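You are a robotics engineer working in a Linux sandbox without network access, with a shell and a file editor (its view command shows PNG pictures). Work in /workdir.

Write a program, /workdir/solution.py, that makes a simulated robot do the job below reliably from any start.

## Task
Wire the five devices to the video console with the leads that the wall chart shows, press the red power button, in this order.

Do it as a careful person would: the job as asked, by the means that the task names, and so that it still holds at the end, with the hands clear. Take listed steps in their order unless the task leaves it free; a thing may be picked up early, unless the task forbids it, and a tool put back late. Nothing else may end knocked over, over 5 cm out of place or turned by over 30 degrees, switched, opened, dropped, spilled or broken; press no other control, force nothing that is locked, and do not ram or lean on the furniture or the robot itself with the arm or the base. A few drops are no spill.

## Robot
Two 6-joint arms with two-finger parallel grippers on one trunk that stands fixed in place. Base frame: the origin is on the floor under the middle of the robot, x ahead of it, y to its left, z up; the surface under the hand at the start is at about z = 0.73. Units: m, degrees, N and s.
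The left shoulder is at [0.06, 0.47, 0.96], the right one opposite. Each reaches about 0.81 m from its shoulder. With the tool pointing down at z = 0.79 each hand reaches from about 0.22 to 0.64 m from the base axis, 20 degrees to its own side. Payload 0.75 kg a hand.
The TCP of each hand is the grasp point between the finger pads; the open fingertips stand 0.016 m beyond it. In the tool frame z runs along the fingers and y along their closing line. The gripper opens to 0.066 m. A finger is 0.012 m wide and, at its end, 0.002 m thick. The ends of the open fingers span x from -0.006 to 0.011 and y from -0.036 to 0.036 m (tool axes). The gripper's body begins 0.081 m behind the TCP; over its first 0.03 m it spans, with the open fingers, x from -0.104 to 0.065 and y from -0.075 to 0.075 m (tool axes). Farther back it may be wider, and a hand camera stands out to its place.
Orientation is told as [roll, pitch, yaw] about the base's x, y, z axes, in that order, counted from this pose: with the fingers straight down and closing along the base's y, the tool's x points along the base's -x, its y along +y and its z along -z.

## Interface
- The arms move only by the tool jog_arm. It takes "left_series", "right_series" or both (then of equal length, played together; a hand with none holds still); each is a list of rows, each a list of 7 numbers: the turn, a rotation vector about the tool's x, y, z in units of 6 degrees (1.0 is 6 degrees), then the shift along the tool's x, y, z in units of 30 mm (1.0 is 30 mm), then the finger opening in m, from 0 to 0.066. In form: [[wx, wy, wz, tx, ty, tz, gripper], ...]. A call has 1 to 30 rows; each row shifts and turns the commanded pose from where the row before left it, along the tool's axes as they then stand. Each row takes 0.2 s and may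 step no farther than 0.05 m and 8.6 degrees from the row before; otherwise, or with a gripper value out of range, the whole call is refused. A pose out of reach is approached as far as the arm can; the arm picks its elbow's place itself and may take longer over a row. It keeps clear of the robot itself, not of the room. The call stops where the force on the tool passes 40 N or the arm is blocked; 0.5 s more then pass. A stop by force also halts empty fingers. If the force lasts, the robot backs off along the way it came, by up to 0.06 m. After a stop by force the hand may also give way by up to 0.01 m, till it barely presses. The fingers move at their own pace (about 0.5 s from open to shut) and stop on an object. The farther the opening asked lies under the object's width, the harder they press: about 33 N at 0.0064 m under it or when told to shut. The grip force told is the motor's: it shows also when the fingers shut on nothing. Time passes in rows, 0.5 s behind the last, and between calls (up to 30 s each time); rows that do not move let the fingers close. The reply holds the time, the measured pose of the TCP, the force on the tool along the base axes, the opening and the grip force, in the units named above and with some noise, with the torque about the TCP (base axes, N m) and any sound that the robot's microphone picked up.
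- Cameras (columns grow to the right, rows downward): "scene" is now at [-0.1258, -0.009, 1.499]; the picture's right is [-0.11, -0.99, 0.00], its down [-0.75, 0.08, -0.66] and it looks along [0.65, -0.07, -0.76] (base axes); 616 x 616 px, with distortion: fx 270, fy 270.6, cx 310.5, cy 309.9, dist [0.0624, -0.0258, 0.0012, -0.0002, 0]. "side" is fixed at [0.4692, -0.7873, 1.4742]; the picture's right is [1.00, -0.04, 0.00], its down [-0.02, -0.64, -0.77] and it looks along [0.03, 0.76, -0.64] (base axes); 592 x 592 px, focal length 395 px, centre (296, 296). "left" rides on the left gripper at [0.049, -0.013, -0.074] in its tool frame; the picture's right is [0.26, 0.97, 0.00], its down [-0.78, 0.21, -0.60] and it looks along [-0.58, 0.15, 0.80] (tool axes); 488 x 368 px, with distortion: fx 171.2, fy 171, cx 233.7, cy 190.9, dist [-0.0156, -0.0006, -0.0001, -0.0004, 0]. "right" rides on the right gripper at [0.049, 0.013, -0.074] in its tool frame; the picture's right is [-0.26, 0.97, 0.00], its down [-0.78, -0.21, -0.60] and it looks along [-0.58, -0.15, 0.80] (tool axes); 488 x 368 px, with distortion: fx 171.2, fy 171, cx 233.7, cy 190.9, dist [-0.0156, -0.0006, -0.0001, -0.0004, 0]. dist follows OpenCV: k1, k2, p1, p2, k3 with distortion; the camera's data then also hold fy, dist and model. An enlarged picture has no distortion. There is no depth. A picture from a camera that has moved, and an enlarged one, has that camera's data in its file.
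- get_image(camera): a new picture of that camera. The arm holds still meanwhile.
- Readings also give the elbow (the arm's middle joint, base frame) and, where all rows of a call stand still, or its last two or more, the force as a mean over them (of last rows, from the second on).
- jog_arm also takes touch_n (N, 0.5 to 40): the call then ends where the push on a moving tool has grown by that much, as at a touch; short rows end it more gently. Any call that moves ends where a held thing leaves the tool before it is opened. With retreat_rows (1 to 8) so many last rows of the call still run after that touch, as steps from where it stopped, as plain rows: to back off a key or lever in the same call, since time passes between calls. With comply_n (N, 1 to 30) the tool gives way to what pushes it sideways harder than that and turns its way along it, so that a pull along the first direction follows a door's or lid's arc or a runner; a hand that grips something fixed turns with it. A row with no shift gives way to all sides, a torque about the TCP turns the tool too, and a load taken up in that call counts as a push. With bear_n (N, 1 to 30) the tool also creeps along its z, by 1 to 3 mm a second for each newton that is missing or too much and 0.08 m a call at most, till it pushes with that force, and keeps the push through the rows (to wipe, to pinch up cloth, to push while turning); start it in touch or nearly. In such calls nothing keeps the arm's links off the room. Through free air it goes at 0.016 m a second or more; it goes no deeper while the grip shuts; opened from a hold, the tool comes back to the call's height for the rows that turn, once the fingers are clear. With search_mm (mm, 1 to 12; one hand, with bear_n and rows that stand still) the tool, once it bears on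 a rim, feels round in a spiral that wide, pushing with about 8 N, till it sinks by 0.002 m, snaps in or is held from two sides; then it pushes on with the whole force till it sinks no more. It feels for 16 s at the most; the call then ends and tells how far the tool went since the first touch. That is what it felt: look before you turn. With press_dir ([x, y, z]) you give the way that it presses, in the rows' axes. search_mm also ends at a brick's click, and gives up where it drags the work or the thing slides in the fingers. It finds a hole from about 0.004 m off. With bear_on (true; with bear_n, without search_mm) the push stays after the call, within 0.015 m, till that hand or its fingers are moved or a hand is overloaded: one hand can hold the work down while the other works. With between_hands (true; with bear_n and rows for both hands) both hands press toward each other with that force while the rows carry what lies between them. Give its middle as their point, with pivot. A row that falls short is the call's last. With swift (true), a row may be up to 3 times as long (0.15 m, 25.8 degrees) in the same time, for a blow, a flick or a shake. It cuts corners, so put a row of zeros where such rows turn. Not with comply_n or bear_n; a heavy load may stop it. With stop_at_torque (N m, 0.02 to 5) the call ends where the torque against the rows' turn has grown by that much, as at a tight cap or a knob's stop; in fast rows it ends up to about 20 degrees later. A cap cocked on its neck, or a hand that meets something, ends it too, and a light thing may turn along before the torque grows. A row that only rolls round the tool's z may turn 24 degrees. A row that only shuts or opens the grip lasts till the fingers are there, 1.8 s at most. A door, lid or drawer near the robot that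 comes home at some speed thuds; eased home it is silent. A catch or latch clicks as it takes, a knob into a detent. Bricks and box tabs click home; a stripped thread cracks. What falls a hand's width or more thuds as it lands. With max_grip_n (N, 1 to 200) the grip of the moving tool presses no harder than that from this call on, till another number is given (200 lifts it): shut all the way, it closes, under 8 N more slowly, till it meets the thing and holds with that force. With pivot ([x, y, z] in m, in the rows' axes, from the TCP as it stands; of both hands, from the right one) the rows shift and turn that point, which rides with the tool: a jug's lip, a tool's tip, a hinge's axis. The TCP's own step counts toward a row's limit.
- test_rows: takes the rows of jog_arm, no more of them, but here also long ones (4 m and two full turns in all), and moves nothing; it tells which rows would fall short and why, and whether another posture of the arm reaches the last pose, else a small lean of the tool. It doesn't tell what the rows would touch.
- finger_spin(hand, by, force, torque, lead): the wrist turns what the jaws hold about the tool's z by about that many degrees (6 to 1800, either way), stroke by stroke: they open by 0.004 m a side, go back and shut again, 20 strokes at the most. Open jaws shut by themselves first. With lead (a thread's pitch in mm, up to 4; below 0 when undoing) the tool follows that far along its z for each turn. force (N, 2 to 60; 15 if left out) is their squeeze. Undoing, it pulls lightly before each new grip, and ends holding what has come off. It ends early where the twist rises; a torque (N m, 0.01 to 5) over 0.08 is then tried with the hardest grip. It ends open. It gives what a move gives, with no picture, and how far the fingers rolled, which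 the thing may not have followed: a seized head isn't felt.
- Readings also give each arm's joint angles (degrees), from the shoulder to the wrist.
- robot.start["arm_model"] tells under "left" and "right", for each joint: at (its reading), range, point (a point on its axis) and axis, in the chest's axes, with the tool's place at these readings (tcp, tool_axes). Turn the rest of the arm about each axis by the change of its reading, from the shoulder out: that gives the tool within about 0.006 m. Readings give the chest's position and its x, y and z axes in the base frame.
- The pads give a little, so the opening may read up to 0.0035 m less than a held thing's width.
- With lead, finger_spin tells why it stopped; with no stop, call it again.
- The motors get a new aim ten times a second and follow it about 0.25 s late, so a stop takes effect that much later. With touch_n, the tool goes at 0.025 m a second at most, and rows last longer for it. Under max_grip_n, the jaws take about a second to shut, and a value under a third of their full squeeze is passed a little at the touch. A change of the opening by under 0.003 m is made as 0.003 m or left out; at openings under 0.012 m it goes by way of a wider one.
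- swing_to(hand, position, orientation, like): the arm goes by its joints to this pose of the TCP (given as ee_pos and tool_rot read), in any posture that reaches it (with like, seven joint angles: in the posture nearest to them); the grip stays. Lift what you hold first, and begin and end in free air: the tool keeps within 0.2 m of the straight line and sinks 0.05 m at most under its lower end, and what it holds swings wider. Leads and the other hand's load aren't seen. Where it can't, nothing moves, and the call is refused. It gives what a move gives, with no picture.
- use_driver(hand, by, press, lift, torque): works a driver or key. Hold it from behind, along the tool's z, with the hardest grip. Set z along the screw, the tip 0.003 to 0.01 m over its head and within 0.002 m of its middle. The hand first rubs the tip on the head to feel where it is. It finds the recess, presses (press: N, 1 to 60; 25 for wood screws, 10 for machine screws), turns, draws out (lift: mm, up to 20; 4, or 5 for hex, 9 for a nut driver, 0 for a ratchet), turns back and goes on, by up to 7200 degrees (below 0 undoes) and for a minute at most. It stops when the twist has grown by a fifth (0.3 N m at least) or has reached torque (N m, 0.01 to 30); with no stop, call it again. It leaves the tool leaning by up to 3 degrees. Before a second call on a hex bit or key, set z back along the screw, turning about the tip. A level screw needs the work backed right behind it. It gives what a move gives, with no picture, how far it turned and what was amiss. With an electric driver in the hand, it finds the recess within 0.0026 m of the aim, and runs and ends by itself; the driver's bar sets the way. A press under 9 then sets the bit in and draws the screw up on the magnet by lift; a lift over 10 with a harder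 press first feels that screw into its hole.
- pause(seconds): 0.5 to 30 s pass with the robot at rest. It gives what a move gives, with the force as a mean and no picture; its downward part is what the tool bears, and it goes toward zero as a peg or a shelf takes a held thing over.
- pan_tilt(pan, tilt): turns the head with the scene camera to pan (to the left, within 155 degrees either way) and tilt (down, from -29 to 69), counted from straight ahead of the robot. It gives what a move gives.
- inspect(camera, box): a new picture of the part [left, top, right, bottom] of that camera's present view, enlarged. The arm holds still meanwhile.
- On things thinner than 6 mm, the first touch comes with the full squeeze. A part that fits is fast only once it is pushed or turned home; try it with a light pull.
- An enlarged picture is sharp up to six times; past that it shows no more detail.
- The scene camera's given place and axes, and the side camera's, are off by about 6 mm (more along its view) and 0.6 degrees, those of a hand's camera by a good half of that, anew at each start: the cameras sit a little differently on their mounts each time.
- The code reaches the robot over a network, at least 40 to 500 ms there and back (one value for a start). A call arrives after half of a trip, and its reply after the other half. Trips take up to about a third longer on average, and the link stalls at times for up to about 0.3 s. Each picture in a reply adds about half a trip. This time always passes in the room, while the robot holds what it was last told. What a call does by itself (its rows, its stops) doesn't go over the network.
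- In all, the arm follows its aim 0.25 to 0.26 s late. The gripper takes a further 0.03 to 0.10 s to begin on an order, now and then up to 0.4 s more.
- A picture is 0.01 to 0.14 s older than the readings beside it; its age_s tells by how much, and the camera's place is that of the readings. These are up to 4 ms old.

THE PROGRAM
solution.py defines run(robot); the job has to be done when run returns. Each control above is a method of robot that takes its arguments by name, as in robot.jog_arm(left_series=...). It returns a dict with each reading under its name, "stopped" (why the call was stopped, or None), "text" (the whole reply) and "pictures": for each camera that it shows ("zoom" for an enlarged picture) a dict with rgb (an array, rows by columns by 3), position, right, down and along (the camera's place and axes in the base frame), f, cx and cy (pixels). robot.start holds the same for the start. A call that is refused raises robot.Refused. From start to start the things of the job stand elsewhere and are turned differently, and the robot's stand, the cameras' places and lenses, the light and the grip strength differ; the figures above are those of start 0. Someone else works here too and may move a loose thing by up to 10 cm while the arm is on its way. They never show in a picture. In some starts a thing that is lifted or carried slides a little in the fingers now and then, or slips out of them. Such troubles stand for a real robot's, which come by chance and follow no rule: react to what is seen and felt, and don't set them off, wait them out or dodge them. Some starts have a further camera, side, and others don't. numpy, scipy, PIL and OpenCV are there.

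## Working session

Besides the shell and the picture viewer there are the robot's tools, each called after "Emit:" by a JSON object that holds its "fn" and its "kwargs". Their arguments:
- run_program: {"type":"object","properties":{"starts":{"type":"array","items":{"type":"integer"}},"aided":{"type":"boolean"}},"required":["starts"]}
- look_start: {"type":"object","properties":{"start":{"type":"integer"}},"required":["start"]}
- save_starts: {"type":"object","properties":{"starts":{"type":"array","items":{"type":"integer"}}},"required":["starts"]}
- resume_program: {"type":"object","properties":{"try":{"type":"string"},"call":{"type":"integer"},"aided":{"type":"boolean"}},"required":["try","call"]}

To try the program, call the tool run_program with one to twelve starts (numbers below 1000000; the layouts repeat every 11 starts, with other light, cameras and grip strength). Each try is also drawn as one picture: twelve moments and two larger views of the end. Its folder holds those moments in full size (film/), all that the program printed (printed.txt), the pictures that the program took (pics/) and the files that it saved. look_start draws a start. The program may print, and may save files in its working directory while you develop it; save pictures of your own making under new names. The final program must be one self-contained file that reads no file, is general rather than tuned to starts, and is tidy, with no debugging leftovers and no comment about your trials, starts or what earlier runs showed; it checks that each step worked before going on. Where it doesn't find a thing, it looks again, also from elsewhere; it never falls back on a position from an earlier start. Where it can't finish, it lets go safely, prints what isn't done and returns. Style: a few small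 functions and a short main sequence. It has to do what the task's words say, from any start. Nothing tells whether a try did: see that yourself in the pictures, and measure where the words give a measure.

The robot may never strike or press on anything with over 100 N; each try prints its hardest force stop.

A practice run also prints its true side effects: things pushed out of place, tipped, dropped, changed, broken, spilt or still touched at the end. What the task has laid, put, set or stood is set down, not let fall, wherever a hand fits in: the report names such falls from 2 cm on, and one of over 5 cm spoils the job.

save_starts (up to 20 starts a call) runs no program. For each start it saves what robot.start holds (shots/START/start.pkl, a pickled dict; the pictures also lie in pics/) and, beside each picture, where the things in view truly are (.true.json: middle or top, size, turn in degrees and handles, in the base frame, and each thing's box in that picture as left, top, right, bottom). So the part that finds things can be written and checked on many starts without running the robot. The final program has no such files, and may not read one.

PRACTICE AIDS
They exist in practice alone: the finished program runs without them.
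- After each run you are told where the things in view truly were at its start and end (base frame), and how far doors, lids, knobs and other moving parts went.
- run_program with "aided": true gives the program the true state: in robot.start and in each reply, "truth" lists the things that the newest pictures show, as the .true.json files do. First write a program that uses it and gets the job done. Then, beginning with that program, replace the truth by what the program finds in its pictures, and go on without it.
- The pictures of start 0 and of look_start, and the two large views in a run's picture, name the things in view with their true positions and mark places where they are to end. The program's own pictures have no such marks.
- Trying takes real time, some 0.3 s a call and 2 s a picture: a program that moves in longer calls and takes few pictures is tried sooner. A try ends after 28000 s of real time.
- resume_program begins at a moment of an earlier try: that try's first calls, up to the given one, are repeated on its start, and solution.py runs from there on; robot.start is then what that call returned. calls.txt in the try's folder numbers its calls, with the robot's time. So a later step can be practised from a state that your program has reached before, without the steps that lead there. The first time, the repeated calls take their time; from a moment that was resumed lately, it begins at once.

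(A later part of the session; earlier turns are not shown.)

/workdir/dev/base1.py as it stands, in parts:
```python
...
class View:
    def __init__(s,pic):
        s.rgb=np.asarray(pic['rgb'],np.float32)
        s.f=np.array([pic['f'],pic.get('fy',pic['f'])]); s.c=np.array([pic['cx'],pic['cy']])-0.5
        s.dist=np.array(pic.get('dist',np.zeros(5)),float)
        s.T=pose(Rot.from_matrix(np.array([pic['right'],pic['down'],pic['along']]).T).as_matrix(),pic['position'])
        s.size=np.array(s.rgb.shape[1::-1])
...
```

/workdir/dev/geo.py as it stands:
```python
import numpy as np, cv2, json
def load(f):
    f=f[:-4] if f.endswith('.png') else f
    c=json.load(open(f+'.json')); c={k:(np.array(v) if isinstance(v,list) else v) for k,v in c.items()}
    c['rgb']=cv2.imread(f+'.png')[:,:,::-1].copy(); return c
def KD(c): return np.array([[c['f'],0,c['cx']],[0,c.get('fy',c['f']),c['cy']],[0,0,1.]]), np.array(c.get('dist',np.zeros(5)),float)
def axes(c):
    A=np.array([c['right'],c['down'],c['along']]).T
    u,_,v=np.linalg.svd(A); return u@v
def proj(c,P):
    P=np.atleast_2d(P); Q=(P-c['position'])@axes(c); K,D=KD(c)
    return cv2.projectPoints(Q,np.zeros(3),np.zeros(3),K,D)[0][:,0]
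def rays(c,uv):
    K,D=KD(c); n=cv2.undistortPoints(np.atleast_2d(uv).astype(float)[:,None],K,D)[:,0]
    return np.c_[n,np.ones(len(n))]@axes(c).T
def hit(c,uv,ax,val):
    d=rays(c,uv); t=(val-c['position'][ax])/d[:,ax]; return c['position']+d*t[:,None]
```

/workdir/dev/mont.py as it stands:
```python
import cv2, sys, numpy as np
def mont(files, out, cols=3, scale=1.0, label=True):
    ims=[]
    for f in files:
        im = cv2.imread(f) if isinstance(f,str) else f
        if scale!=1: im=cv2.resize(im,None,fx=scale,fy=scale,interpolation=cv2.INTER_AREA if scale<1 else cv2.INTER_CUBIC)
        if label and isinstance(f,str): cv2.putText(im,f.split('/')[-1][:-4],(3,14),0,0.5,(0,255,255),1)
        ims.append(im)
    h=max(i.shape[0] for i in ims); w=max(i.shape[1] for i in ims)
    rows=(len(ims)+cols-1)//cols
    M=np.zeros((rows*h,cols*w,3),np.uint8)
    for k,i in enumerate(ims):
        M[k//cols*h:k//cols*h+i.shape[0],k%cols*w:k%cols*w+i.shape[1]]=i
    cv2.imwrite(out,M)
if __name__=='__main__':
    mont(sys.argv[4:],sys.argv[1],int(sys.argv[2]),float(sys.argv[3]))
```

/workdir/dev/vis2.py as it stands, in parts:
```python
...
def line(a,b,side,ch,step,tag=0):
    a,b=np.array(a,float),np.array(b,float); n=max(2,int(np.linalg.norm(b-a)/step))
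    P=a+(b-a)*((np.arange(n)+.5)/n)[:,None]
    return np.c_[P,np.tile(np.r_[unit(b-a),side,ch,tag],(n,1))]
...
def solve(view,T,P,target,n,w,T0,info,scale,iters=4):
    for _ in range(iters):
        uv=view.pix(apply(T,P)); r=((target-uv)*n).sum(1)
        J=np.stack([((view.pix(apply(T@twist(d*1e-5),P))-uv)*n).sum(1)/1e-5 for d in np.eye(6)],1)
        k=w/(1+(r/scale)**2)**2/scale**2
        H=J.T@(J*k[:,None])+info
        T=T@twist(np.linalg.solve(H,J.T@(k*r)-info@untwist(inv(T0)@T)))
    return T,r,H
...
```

View /workdir/tmp/a.png

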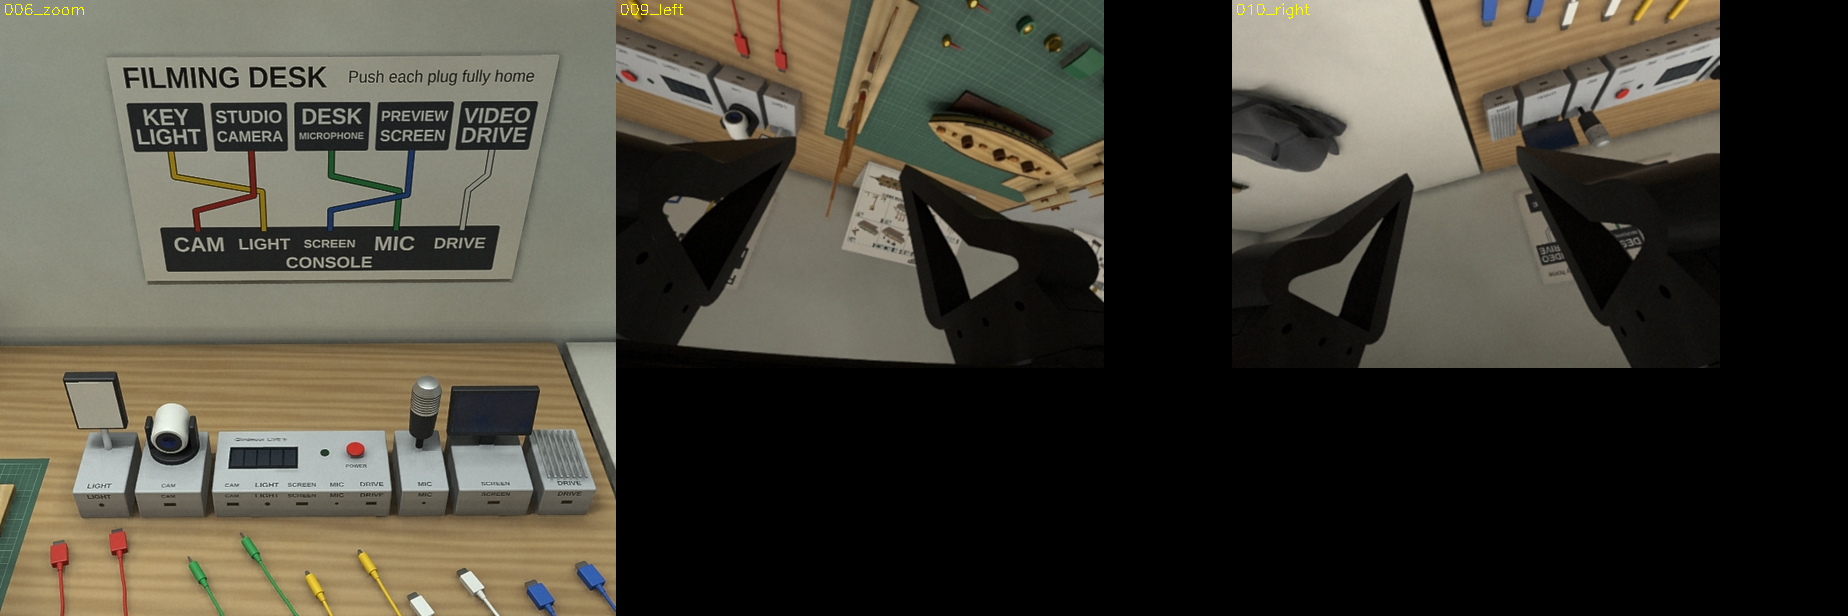

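```bash
mkdir -p /workdir/src; cd /workdir; cat > src/a_geometry.py <<'E'
"""Wire five devices to the video console as the wall chart shows, then press the power button.

Places are given in the row frame. Its origin is on the desk under the middle of the console's
front, x runs into the sockets, y to the left and z up. A plug's frame sits on the front of its
body, with x along its nose.
"""
from collections import namedtuple

import cv2
import numpy as np
from scipy.spatial.transform import Rotation

Kind = namedtuple("Kind", "flat width height rounding nose hole")
BARREL = Kind(False, 0.012, 0.012, 0.0010, 0.010, (0.0065, 0.0065))
JACK = Kind(False, 0.012, 0.012, 0.0006, 0.014, (0.0045, 0.0045))
HDMI = Kind(True, 0.020, 0.011, 0.0015, 0.009, (0.01525, 0.0057))
USB = Kind(True, 0.016, 0.010, 0.0017, 0.009, (0.0133, 0.0057))
BODY, SLEEVE = 0.028, 0.010

Socket = namedtuple("Socket", "name y kind")
DEVICES = [Socket("key light", 0.255, BARREL), Socket("studio camera", 0.168, HDMI),
           Socket("desk microphone", -0.1544, JACK), Socket("preview screen", -0.2434, HDMI),
           Socket("video drive", -0.3357, USB)]
PORTS = [Socket("console CAM", 0.088, HDMI), Socket("console LIGHT", 0.044, BARREL),
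         Socket("console SCREEN", 0.0, HDMI), Socket("console MIC", -0.044, JACK),
         Socket("console DRIVE", -0.088, USB)]
CASES = [(0.2855, 0.2235), (0.209, 0.127), (0.1125, -0.1125), (-0.125, -0.185), (-0.1975, -0.2895),
         (-0.3055, -0.3675)]
SOCKET_Z, CASE_TOP, CASE_DEPTH = 0.0258, 0.05, 0.109
COLOURS = ("red", "yellow", "green", "blue", "white")


class Trouble(Exception):
    """A step did not work."""


# ---------------------------------------------------------------- geometry

def pose(rotation, position):
    T = np.eye(4)
    T[:3, :3], T[:3, 3] = rotation, position
    return T


def shift(x=0.0, y=0.0, z=0.0):
    return pose(np.eye(3), (x, y, z))


def turn(axes, degrees):
    return pose(Rotation.from_euler(axes, degrees, degrees=True).as_matrix(), 0)


def twist(six):
    """The pose of a shift and a rotation vector."""
    return pose(cv2.Rodrigues(np.array(six[3:], float))[0], six[:3])


def untwist(T):
    return np.r_[T[:3, 3], Rotation.from_matrix(T[:3, :3]).as_rotvec()]


def inv(T):
    return pose(T[:3, :3].T, -T[:3, :3].T @ T[:3, 3])


def apply(T, points):
    return np.asarray(points) @ T[:3, :3].T + T[:3, 3]


def adjoint(T):
    """Turns a small twist in the frame T into the same motion in the frame that T is given in."""
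    R = T[:3, :3]
    return np.block([[R, np.cross(T[:3, 3], R.T).T], [np.zeros((3, 3)), R]])


def spread(metres, degrees):
    """The covariance of a twist."""
    return np.diag(np.r_[np.ones(3) * metres, np.ones(3) * np.radians(degrees)] ** 2)


def unit(v):
    return v / np.maximum(np.linalg.norm(v, axis=-1, keepdims=True), 1e-12)


def heading(T):
    return np.degrees(np.arctan2(T[1, 0], T[0, 0]))


def grid(*axes):
    return np.stack(np.meshgrid(*axes, indexing="ij"), -1).reshape(-1, len(axes))


E
cat > src/b_fit.py <<'E'
# ---------------------------------------------------------------- fitting models to pictures

def sample(image, uv):
    at = uv.reshape(-1, uv.shape[-2], 2).astype(np.float32)
    values = cv2.remap(image, at[..., 0], at[..., 1], cv2.INTER_LINEAR, borderMode=cv2.BORDER_REPLICATE)
    return values.reshape(uv.shape[:-1] + image.shape[2:])


class View:
    """A picture with its lens and the camera pose that came with it."""

    def __init__(self, picture, gains=1.0):
        self.rgb = (picture["rgb"] * np.asarray(gains)).astype(np.float32)
        self.size = np.array(self.rgb.shape[1::-1])
        self.focal = np.array([picture["f"], picture.get("fy", picture["f"])])
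        self.centre = np.array([picture["cx"], picture["cy"]]) - 0.5
        self.dist = picture.get("dist", np.zeros(5))
        axes = np.array([picture["right"], picture["down"], picture["along"]]).T
        self.pose = pose(Rotation.from_matrix(axes).as_matrix(), picture["position"])
        self.hidden = np.zeros(self.rgb.shape[:2], np.uint8)

    def pixels(self, T, points):
        """Where points of the frame T (given in the camera's frame) lie in the picture."""
        p = apply(T, points)
        x, y = np.moveaxis(p[..., :2] / np.maximum(p[..., 2:], 1e-3), -1, 0)
        k1, k2, p1, p2, k3 = self.dist
        r = np.minimum(x * x + y * y, 4)
        k = 1 + r * (k1 + r * (k2 + r * k3))
        bent = [x * k + 2 * p1 * x * y + p2 * (r + 2 * x * x), y * k + p1 * (r + 2 * y * y) + 2 * p2 * x * y]
        return np.stack(bent, -1) * self.focal + self.centre

    def shows(self, uv):
        return (uv > 3).all(-1) & (uv < self.size - 4).all(-1) & (sample(self.hidden, uv) == 0)

    def hide(self, T, points, margin=0.0015):
        """Marks what lies behind the hull of these points as not to be used."""
        points = (points[:, None] + margin * np.r_[np.eye(3), -np.eye(3)]).reshape(-1, 3)
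        uv = np.clip(self.pixels(T, points), -8000, 8000)
        cv2.fillConvexPoly(self.hidden, cv2.convexHull(uv.round().astype(np.int32)), 1)

    def tones(self):
        """Two planes that rise by about 1 at a clear edge: lightness, and the brown of the desk."""
        light = self.rgb.mean(2) + 20
        return np.dstack([4 * np.log(light), 4.8 * (self.rgb[..., 0] - self.rgb[..., 2]) / light])


def edge_line(start, end, rising, plane, step):
    """Edge samples: point, tangent, the way in which the plane's value rises, the plane's number."""
    start, end = np.array(start, float), np.array(end, float)
    n = max(2, int(np.linalg.norm(end - start) / step))
    points = start + np.outer((np.arange(n) + 0.5) / n, end - start)
    return np.c_[points, np.tile(np.r_[unit(end - start), rising, plane], (n, 1))]


def project_edges(view, T, edges):
    uv = view.pixels(T, edges[:, :3])
    along, rising = (view.pixels(T, edges[:, :3] + 1e-4 * edges[:, k:k + 3]) - uv for k in (3, 6))
    along = unit(along)
    across = np.c_[-along[:, 1], along[:, 0]]
    return uv, along, across * np.sign((across * rising).sum(1))[:, None]


def find_edges(view, T, edges, planes, reach):
    """Seeks each edge across its line. Gives its pixel, its normal, its weight and whether it is in view."""
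    uv, along, across = project_edges(view, T, edges)
    rows, steps = np.arange(len(edges)), np.arange(-reach - 3, reach + 3.1, 0.5)
    path = uv[:, None] + steps[:, None] * across[:, None]
    band = [path + k * along[:, None] for k in (-1, 0, 1)]
    level = sum(sample(planes, b) for b in band)[rows, :, edges[:, 9].astype(int)] / 3
    rgb, clear, steps = sum(sample(view.rgb, b) for b in band), view.shows(path), steps[3:-3]
    rise = (level[:, 6:] - level[:, :-6]) * (clear[:, 6:] & clear[:, :-6])
    best = (rise * (1 - 0.4 * (steps / reach) ** 2)).argmax(1)
    change = rgb[:, 5:-1] - rgb[:, 1:-5]
    change = (change * unit(change[rows, best])[:, None]).sum(2) * (abs(steps - steps[best, None]) <= 3)
    peak = np.clip(change - 0.5 * change.max(1, keepdims=True), 1e-9, None)
    seen = view.shows(uv)
    weight = np.clip(3 * rise[rows, best] - 0.6, 0, 1) * seen * (abs(steps[best]) < reach)
    return uv + (peak @ steps / peak.sum(1))[:, None] * across, across, weight, seen


Fit = namedtuple("Fit", "pose covariance share")


def fit_edges(view, planes, edges_at, prior, covariance, reaches, start=None):
    """Moves a model onto its edges in the picture; share tells how many of them were met."""
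    T, stiffness = prior if start is None else start, np.linalg.inv(covariance)
    for reach in reaches:
        edges = edges_at(T)
        target, across, weight, seen = find_edges(view, T, edges, planes, reach)
        points, scale = edges[:, :3], max(reach / 4, 0.6)
        for _ in range(3):
            uv = view.pixels(T, points)
            miss = ((target - uv) * across).sum(1)
            slope = np.array([((view.pixels(T @ twist(d), points) - uv) * across).sum(1)
                              for d in np.eye(6) * 1e-6]) * 1e6
            pull = slope * 0.25 * weight / (scale + miss ** 2 / scale) ** 2
            total = pull @ slope.T + stiffness
            T = T @ twist(np.linalg.solve(total, pull @ miss - stiffness @ untwist(inv(prior) @ T)))
    return Fit(T, np.linalg.inv(total), ((weight > 0.3) & (abs(miss) < 1.2)).sum() / max(seen.sum(), 20))


# ---------------------------------------------------------------- the row of devices

def case_edges():
    edges = [edge_line((CASE_DEPTH, 0.108, CASE_TOP), (CASE_DEPTH, -0.108, CASE_TOP), (1, 0, 1), 1, 0.003)]
    for left, right in CASES:
        for z, rising, plane in ((0.0003, -1, 1), (0.0479, 1, 0)):
            edges.append(edge_line((0, left - 0.004, z), (0, right + 0.004, z), (0, 0, rising), plane, 0.003))
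    return np.vstack(edges)


def hole_edges(socket):
    w, h = np.array(socket.kind.hole) / 2
    if socket.kind.flat:
        corners = np.array([(0, w, h), (0, -w, h), (0, -w, -h), (0, w, -h)])
    else:
        corners = np.array([(0, w * np.cos(a), h * np.sin(a)) for a in np.arange(12) * np.pi / 6]) * 1.02
    edges = np.vstack([edge_line(0.9 * a + 0.1 * b, 0.1 * a + 0.9 * b, unit(a + b), 0, 0.0014)
                       for a, b in zip(corners, np.roll(corners, 1, 0))])
    return edges + np.r_[0, socket.y, SOCKET_Z, np.zeros(7)]


def row_edges(sockets):
    return np.vstack([case_edges()] + [hole_edges(s) for s in sockets])


def search_row(view, prior, covariance):
    """Finds the row from a rough guess: grey cases on a brown desk, then the pattern of the sockets."""
    planes, rng = view.tones(), np.random.default_rng(0)
    brown = cv2.GaussianBlur(np.clip(planes[..., 1] - 0.6, 0, 1), (0, 0), 2)
    y = np.linspace(-0.36, 0.28, 40)
    grey = np.r_[grid([0], y, [0.008, 0.03]), grid([0.02], y, [CASE_TOP]), grid([0.1], y[16:32], [CASE_TOP])]
    desk = np.r_[grid([-0.008, -0.025], y, [0]), grid([0.12], y[16:32], [CASE_TOP]),
                 grid(np.linspace(0, 0.06, 10), [-0.382, 0.3], [0.025])]
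    points, sign = np.r_[grey, desk], np.r_[-np.ones(len(grey)), np.ones(len(desk))]

    def agreement(T):
        uv = view.pixels(T, points)
        return (sample(brown, uv) - 0.5) @ (sign * view.shows(uv))

    T = prior
    for scale in (1.2, 0.5, 0.25, 0.1):
        guesses = rng.multivariate_normal(np.zeros(6), covariance * scale ** 2, 400)
        T = max([T] + [T @ twist(d) for d in guesses], key=agreement)
    cases, holes = case_edges(), np.vstack([hole_edges(s) for s in DEVICES + PORTS])
    T = fit_edges(view, planes, lambda _: cases, prior, covariance, (10, 7, 5, 3), T).pose
    light = cv2.GaussianBlur(planes[..., 0], (0, 0), 0.7)

    def darkness(T):
        uv, _, across = project_edges(view, T, holes)
        return np.clip(sample(light, uv + 1.5 * across) - sample(light, uv - 1.5 * across), -1, 1) @ view.shows(uv)

    T = max((T @ shift(*d) for d in grid([0], np.arange(-0.035, 0.035, 0.001), [-0.002, 0, 0.002])), key=darkness)
    return fit_edges(view, planes, lambda _: np.r_[cases, holes], prior, covariance, (4, 3, 2.5, 2.5), T)


def white_balance(view, T):
    """Gains that make the top of the cases a light grey."""
    uv = view.pixels(T, grid([0.024, 0.032], np.linspace(-0.1, 0.1, 40), [CASE_TOP]))
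    return 160 / np.median(sample(view.rgb, uv)[view.shows(uv)], 0)


E
cat > dev/t1.py <<'E'
import sys,pickle,time; sys.path.insert(0,'dev')
from mont import mont
exec(open('src/a_geometry.py').read()+open('src/b_fit.py').read())
np.set_printoptions(precision=2,suppress=True,linewidth=200,floatmode='fixed',sign=' ')
exec(open('dev/show.py').read())
ims=[]
for s in range(11):
    d=pickle.load(open(f'runs/007_start{s}/survey.pkl','rb'))
    pic=d['all']['pictures']['zoom']; t=time.time()
    rgb=pic['rgb']; v=View(pic)
    W0=shift(.53,0,.73)
    f=search_row(v,inv(v.pose)@W0,spread([.04,.06,.012],[.7,.7,2]))
    W=v.pose@f.pose; b=[x['centre'] for x in d['all']['truth'] if 'button' in x['name']][0]
    print(s,(W[:3,3]-[.527,b[1]+.07,.73])*1e3,np.degrees(untwist(W)[3:]),round(f.share,2),white_balance(v,f.pose),np.sqrt(np.diag(f.covariance))*1e3,round(time.time()-t,2))
    ims.append(show(v,f.pose,row_edges(DEVICES+PORTS),v.tones())[360:580,220:1120])
mont(ims[:8],'tmp/a.png',2)
E
cat > dev/show.py <<'E'
def show(view,T,E,planes,k=2,reach=3,im=None):
    if im is None:
        im=np.clip(255*(np.clip(view.rgb,0,255)/255)**.7,0,255).astype(np.uint8)[:,:,::-1].copy()
        im=cv2.resize(im,None,fx=k,fy=k,interpolation=cv2.INTER_CUBIC)
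        cs,_=cv2.findContours(cv2.resize(view.hidden,None,fx=k,fy=k,interpolation=cv2.INTER_NEAREST),1,1); cv2.drawContours(im,cs,-1,(255,200,0),1)
    q,n,w,seen=find_edges(view,T,E,planes,reach); uv=view.pixels(T,E[:,:3]); r=((q-uv)*n).sum(1)
    for i in range(len(E)):
        if abs(uv[i]).max()>3000: continue
        col=(0,255,0) if w[i]>.3 and abs(r[i])<1.2 else (0,0,255) if w[i]>.3 else (255,0,255) if seen[i] else (255,0,0)
        cv2.circle(im,tuple(((uv[i]+.5)*k*16-8).astype(int)),14,col,-1,cv2.LINE_AA,4)
    return im
E
python3 dev/t1.py
```

```text
0 [-16.04   2.29  10.75] [-0.32  0.79  0.25] 1.0 [ 0.88  0.84  0.85] [ 1.06  0.29  1.16  5.55  4.15  4.89] 0.23
1 [-6.89 -4.28  7.07] [-0.35  0.80 -0.59] 0.97 [ 1.04  1.06  1.11] [ 1.13  0.30  1.21  5.71  4.20  5.09] 0.22
2 [-7.87 -6.54 10.01] [-0.39  0.77 -0.65] 0.98 [ 0.72  0.73  0.74] [ 1.07  0.29  1.15  5.57  4.14  4.97] 0.22
3 [-6.80  4.56  9.67] [ 0.15  0.73 -0.56] 0.96 [ 1.00  1.03  1.06] [ 1.08  0.29  1.16  5.60  4.20  5.00] 0.21
4 [ 1.69  3.62 -3.92] [-0.27  0.53 -0.20] 0.97 [ 0.85  0.86  0.91] [ 1.13  0.30  1.23  5.79  4.30  5.12] 0.22
5 [-16.02 -84.16   4.70] [ 0.01  1.32  0.73] 0.74 [ 0.95  0.95  0.96] [  2.53   0.58   2.71  10.12   5.07   9.12] 0.22
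6 [ 1.20 13.13 -0.77] [ 0.50  0.72 -0.57] 0.98 [ 1.09  1.09  1.16] [ 1.31  0.32  1.41  6.79  4.31  6.07] 0.25
7 [ 48.31 -35.74  11.26] [ 0.05  0.61 -0.08] 0.38 [ 1.09  1.58  1.87] [  2.73   0.83   2.89  11.27   9.56  10.68] 0.22
8 [-10.79   4.89  -3.62] [-0.04  1.16  0.27] 0.99 [ 0.98  0.99  1.01] [ 1.18  0.31  1.28  5.71  4.24  5.05] 0.22
9 [ 3.22  2.42  1.88] [-0.02  0.68  0.13] 0.98 [ 0.95  0.93  0.95] [ 1.13  0.30  1.21  5.73  4.24  5.13] 0.21
10 [ -9.56   4.96 -10.66] [-0.01  1.22  0.35] 0.98 [ 1.09  1.04  1.04] [ 1.14  0.30  1.23  5.81  4.31  5.12] 0.22
```

```bash
cd /workdir; python3 - <<'E'
s=open('src/b_fit.py').read()
s=s.replace('''    brown = cv2.GaussianBlur(np.clip(planes[..., 1] - 0.6, 0, 1), (0, 0), 2)
''','''    brown = cv2.GaussianBlur(np.clip(planes[..., 1] - 1.5, -0.7, 0.7), (0, 0), 2)
''').replace("return (sample(brown, uv) - 0.5) @ (sign","return sample(brown, uv) @ (sign")
s=s.replace("for scale in (1.2, 0.5, 0.25, 0.1):","for scale in (1.2, 0.8, 0.5, 0.25, 0.1):").replace("** 2, 400)","** 2, 600)")
s=s.replace('''    T = max((T @ shift(*d) for d in grid([0], np.arange(-0.035, 0.035, 0.001), [-0.002, 0, 0.002])), key=darkness)
''','''    side = 3 * covariance[1, 1] ** 0.5
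    T = max((T @ shift(*d) for d in grid([0], np.arange(-side, side, 0.001), [-0.002, 0, 0.002])), key=darkness)
''')
open('src/b_fit.py','w').write(s)
E
python3 dev/t1.py
```

```text
0 [-16.04   2.29  10.76] [-0.32  0.79  0.25] 1.0 [ 0.88  0.84  0.85] [ 1.06  0.29  1.16  5.55  4.15  4.89] 0.59
1 [-6.89 -4.28  7.07] [-0.35  0.80 -0.59] 0.97 [ 1.04  1.06  1.11] [ 1.13  0.30  1.21  5.71  4.20  5.09] 0.64
2 [-7.87 -6.54 10.01] [-0.39  0.77 -0.65] 0.98 [ 0.72  0.73  0.74] [ 1.07  0.29  1.15  5.57  4.14  4.97] 0.51
3 [-6.80  4.56  9.67] [ 0.15  0.73 -0.56] 0.96 [ 1.00  1.03  1.06] [ 1.08  0.29  1.16  5.60  4.20  5.00] 0.5
4 [ 1.69  3.62 -3.92] [-0.27  0.53 -0.20] 0.97 [ 0.85  0.86  0.91] [ 1.13  0.30  1.23  5.79  4.30  5.12] 0.51
5 [-13.09   3.86   0.32] [-0.45  1.07  0.29] 0.97 [ 0.94  0.94  0.95] [ 1.08  0.30  1.16  5.62  4.23  4.98] 0.51
6 [ 1.20 13.13 -0.77] [ 0.50  0.72 -0.57] 0.98 [ 1.09  1.09  1.16] [ 1.31  0.32  1.41  6.79  4.31  6.07] 0.52
7 [ 4.81 -0.41 10.46] [-0.20  0.57 -0.27] 0.98 [ 0.97  1.01  1.06] [ 1.12  0.30  1.17  5.61  4.24  5.08] 0.67
8 [-10.79   4.89  -3.62] [-0.04  1.16  0.27] 0.99 [ 0.98  0.99  1.01] [ 1.18  0.31  1.28  5.71  4.24  5.05] 0.51
9 [ 3.22  2.42  1.88] [-0.02  0.68  0.13] 0.98 [ 0.95  0.93  0.95] [ 1.13  0.30  1.21  5.73  4.24  5.13] 0.51
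10 [ -9.56   4.96 -10.66] [-0.01  1.22  0.35] 0.98 [ 1.09  1.04  1.04] [ 1.14  0.30  1.23  5.81  4.31  5.12] 0.5
```

View /workdir/tmp/a.png

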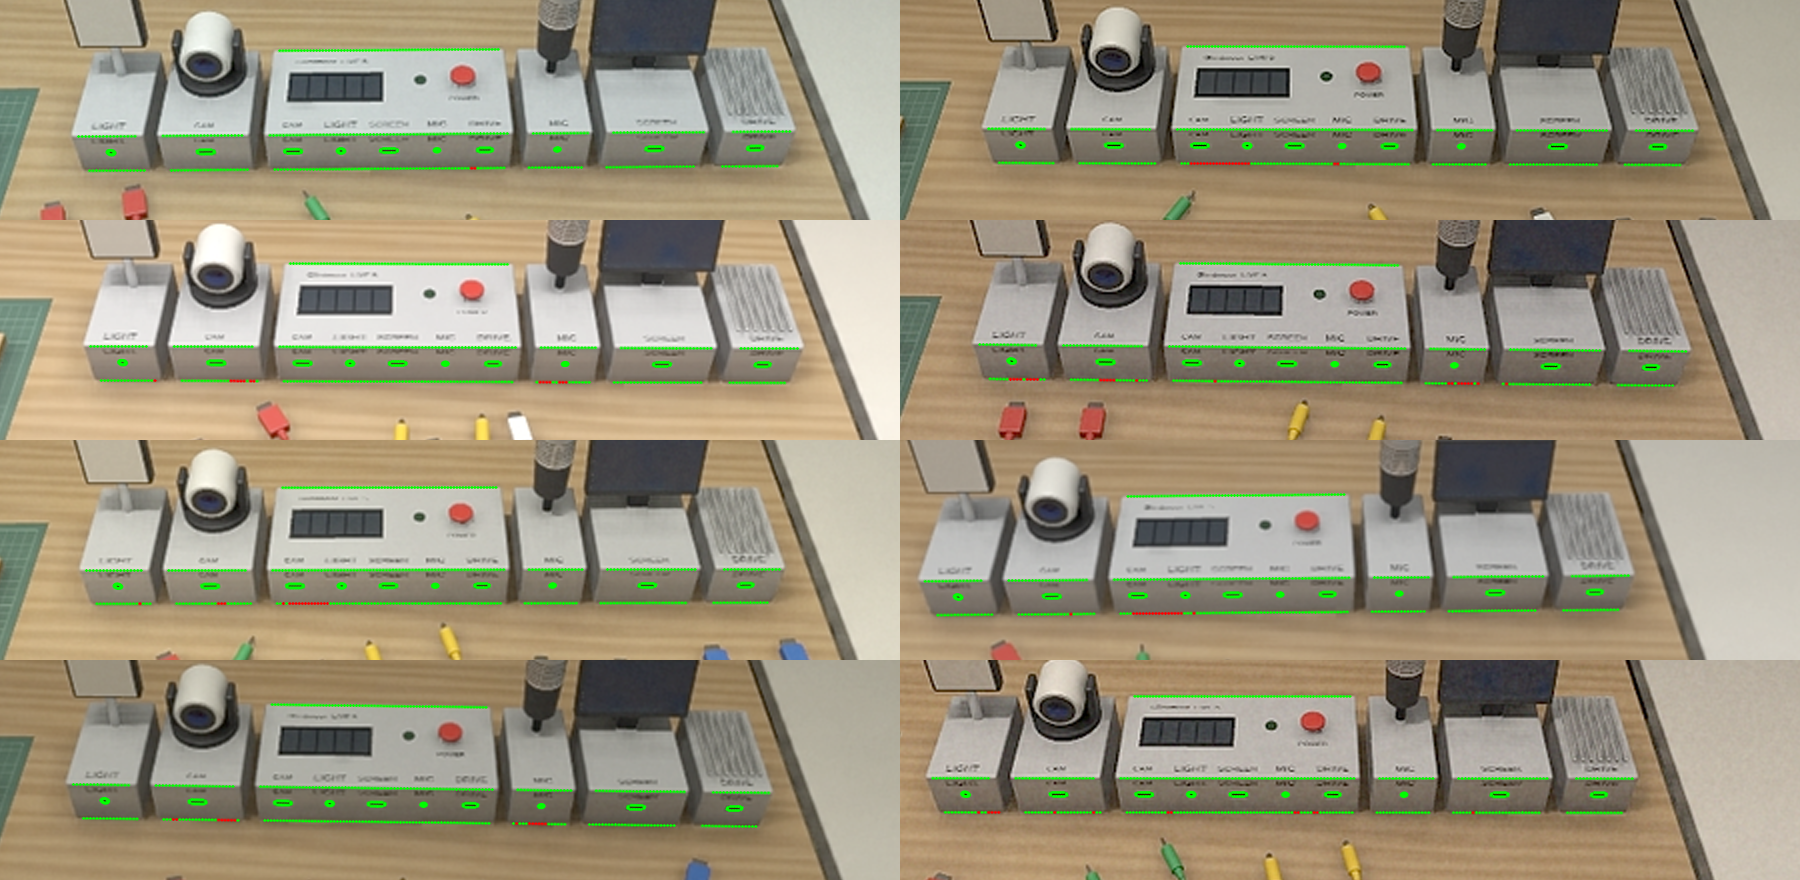

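```bash
cd /workdir; cat > dev/t2.py <<'E'
import sys,pickle,time; sys.path.insert(0,'dev')
from mont import mont
exec(open('src/a_geometry.py').read()+open('src/b_fit.py').read())
np.set_printoptions(precision=2,suppress=True,linewidth=200,floatmode='fixed',sign=' ')
from geo import load
S={}
im=np.zeros((800,1600,3),np.uint8)
def scatter(rgb,ox):
    rgb=rgb.reshape(-1,3); L=np.log(rgb+12); a=L[:,0]-L[:,1]; b=L[:,1]-L[:,2]
    u=np.clip((a*200+300).astype(int),0,799)+ox; w=np.clip((500-b*250).astype(int),0,799)
    im[w,u]=np.clip(rgb[:,::-1]*1.2+20,0,255)
for s in range(11):
    d=pickle.load(open(f'runs/007_start{s}/survey.pkl','rb'))
    v=View(d['all']['pictures']['zoom'])
    f=search_row(v,inv(v.pose)@shift(.53,0,.73),spread([.04,.06,.012],[.7,.7,2])); g=white_balance(v,f.pose); S[s]=(f.pose,g)
    for k in('left','right'):
        v=View(d[k]['pictures']['zoom'],g); uv=v.pixels(f.pose,grid(np.arange(-.25,-.01,.001),np.arange(-.38,.33,.001),[.005]).reshape(240,-1,3))
        scatter(sample(v.rgb,uv)[v.shows(uv)],0)
pickle.dump(S,open('tmp/scenefits.pkl','wb'))
import glob
for f in glob.glob('runs/004_start0/pics/0[1-6]*_zoom.png')+glob.glob('runs/003_start0/pics/0[12]*_left.png'): scatter(cv2.GaussianBlur(load(f)['rgb'].astype(np.float32),(0,0),.8),800)
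for ox in(0,800):
    for t in np.arange(-1,2.1,.5):
        cv2.line(im,(int(300+t*200)+ox,0),(int(300+t*200)+ox,800),(70,70,70)); cv2.line(im,(ox,int(500-t*250)),(ox+800,int(500-t*250)),(70,70,70))
        cv2.putText(im,str(t),(int(302+t*200)+ox,790),0,.4,(255,255,255)); cv2.putText(im,str(t),(ox,int(498-t*250)),0,.4,(255,255,255))
cv2.imwrite('tmp/a.png',im)
E
python3 dev/t2.py
```

```text
(no output)
```

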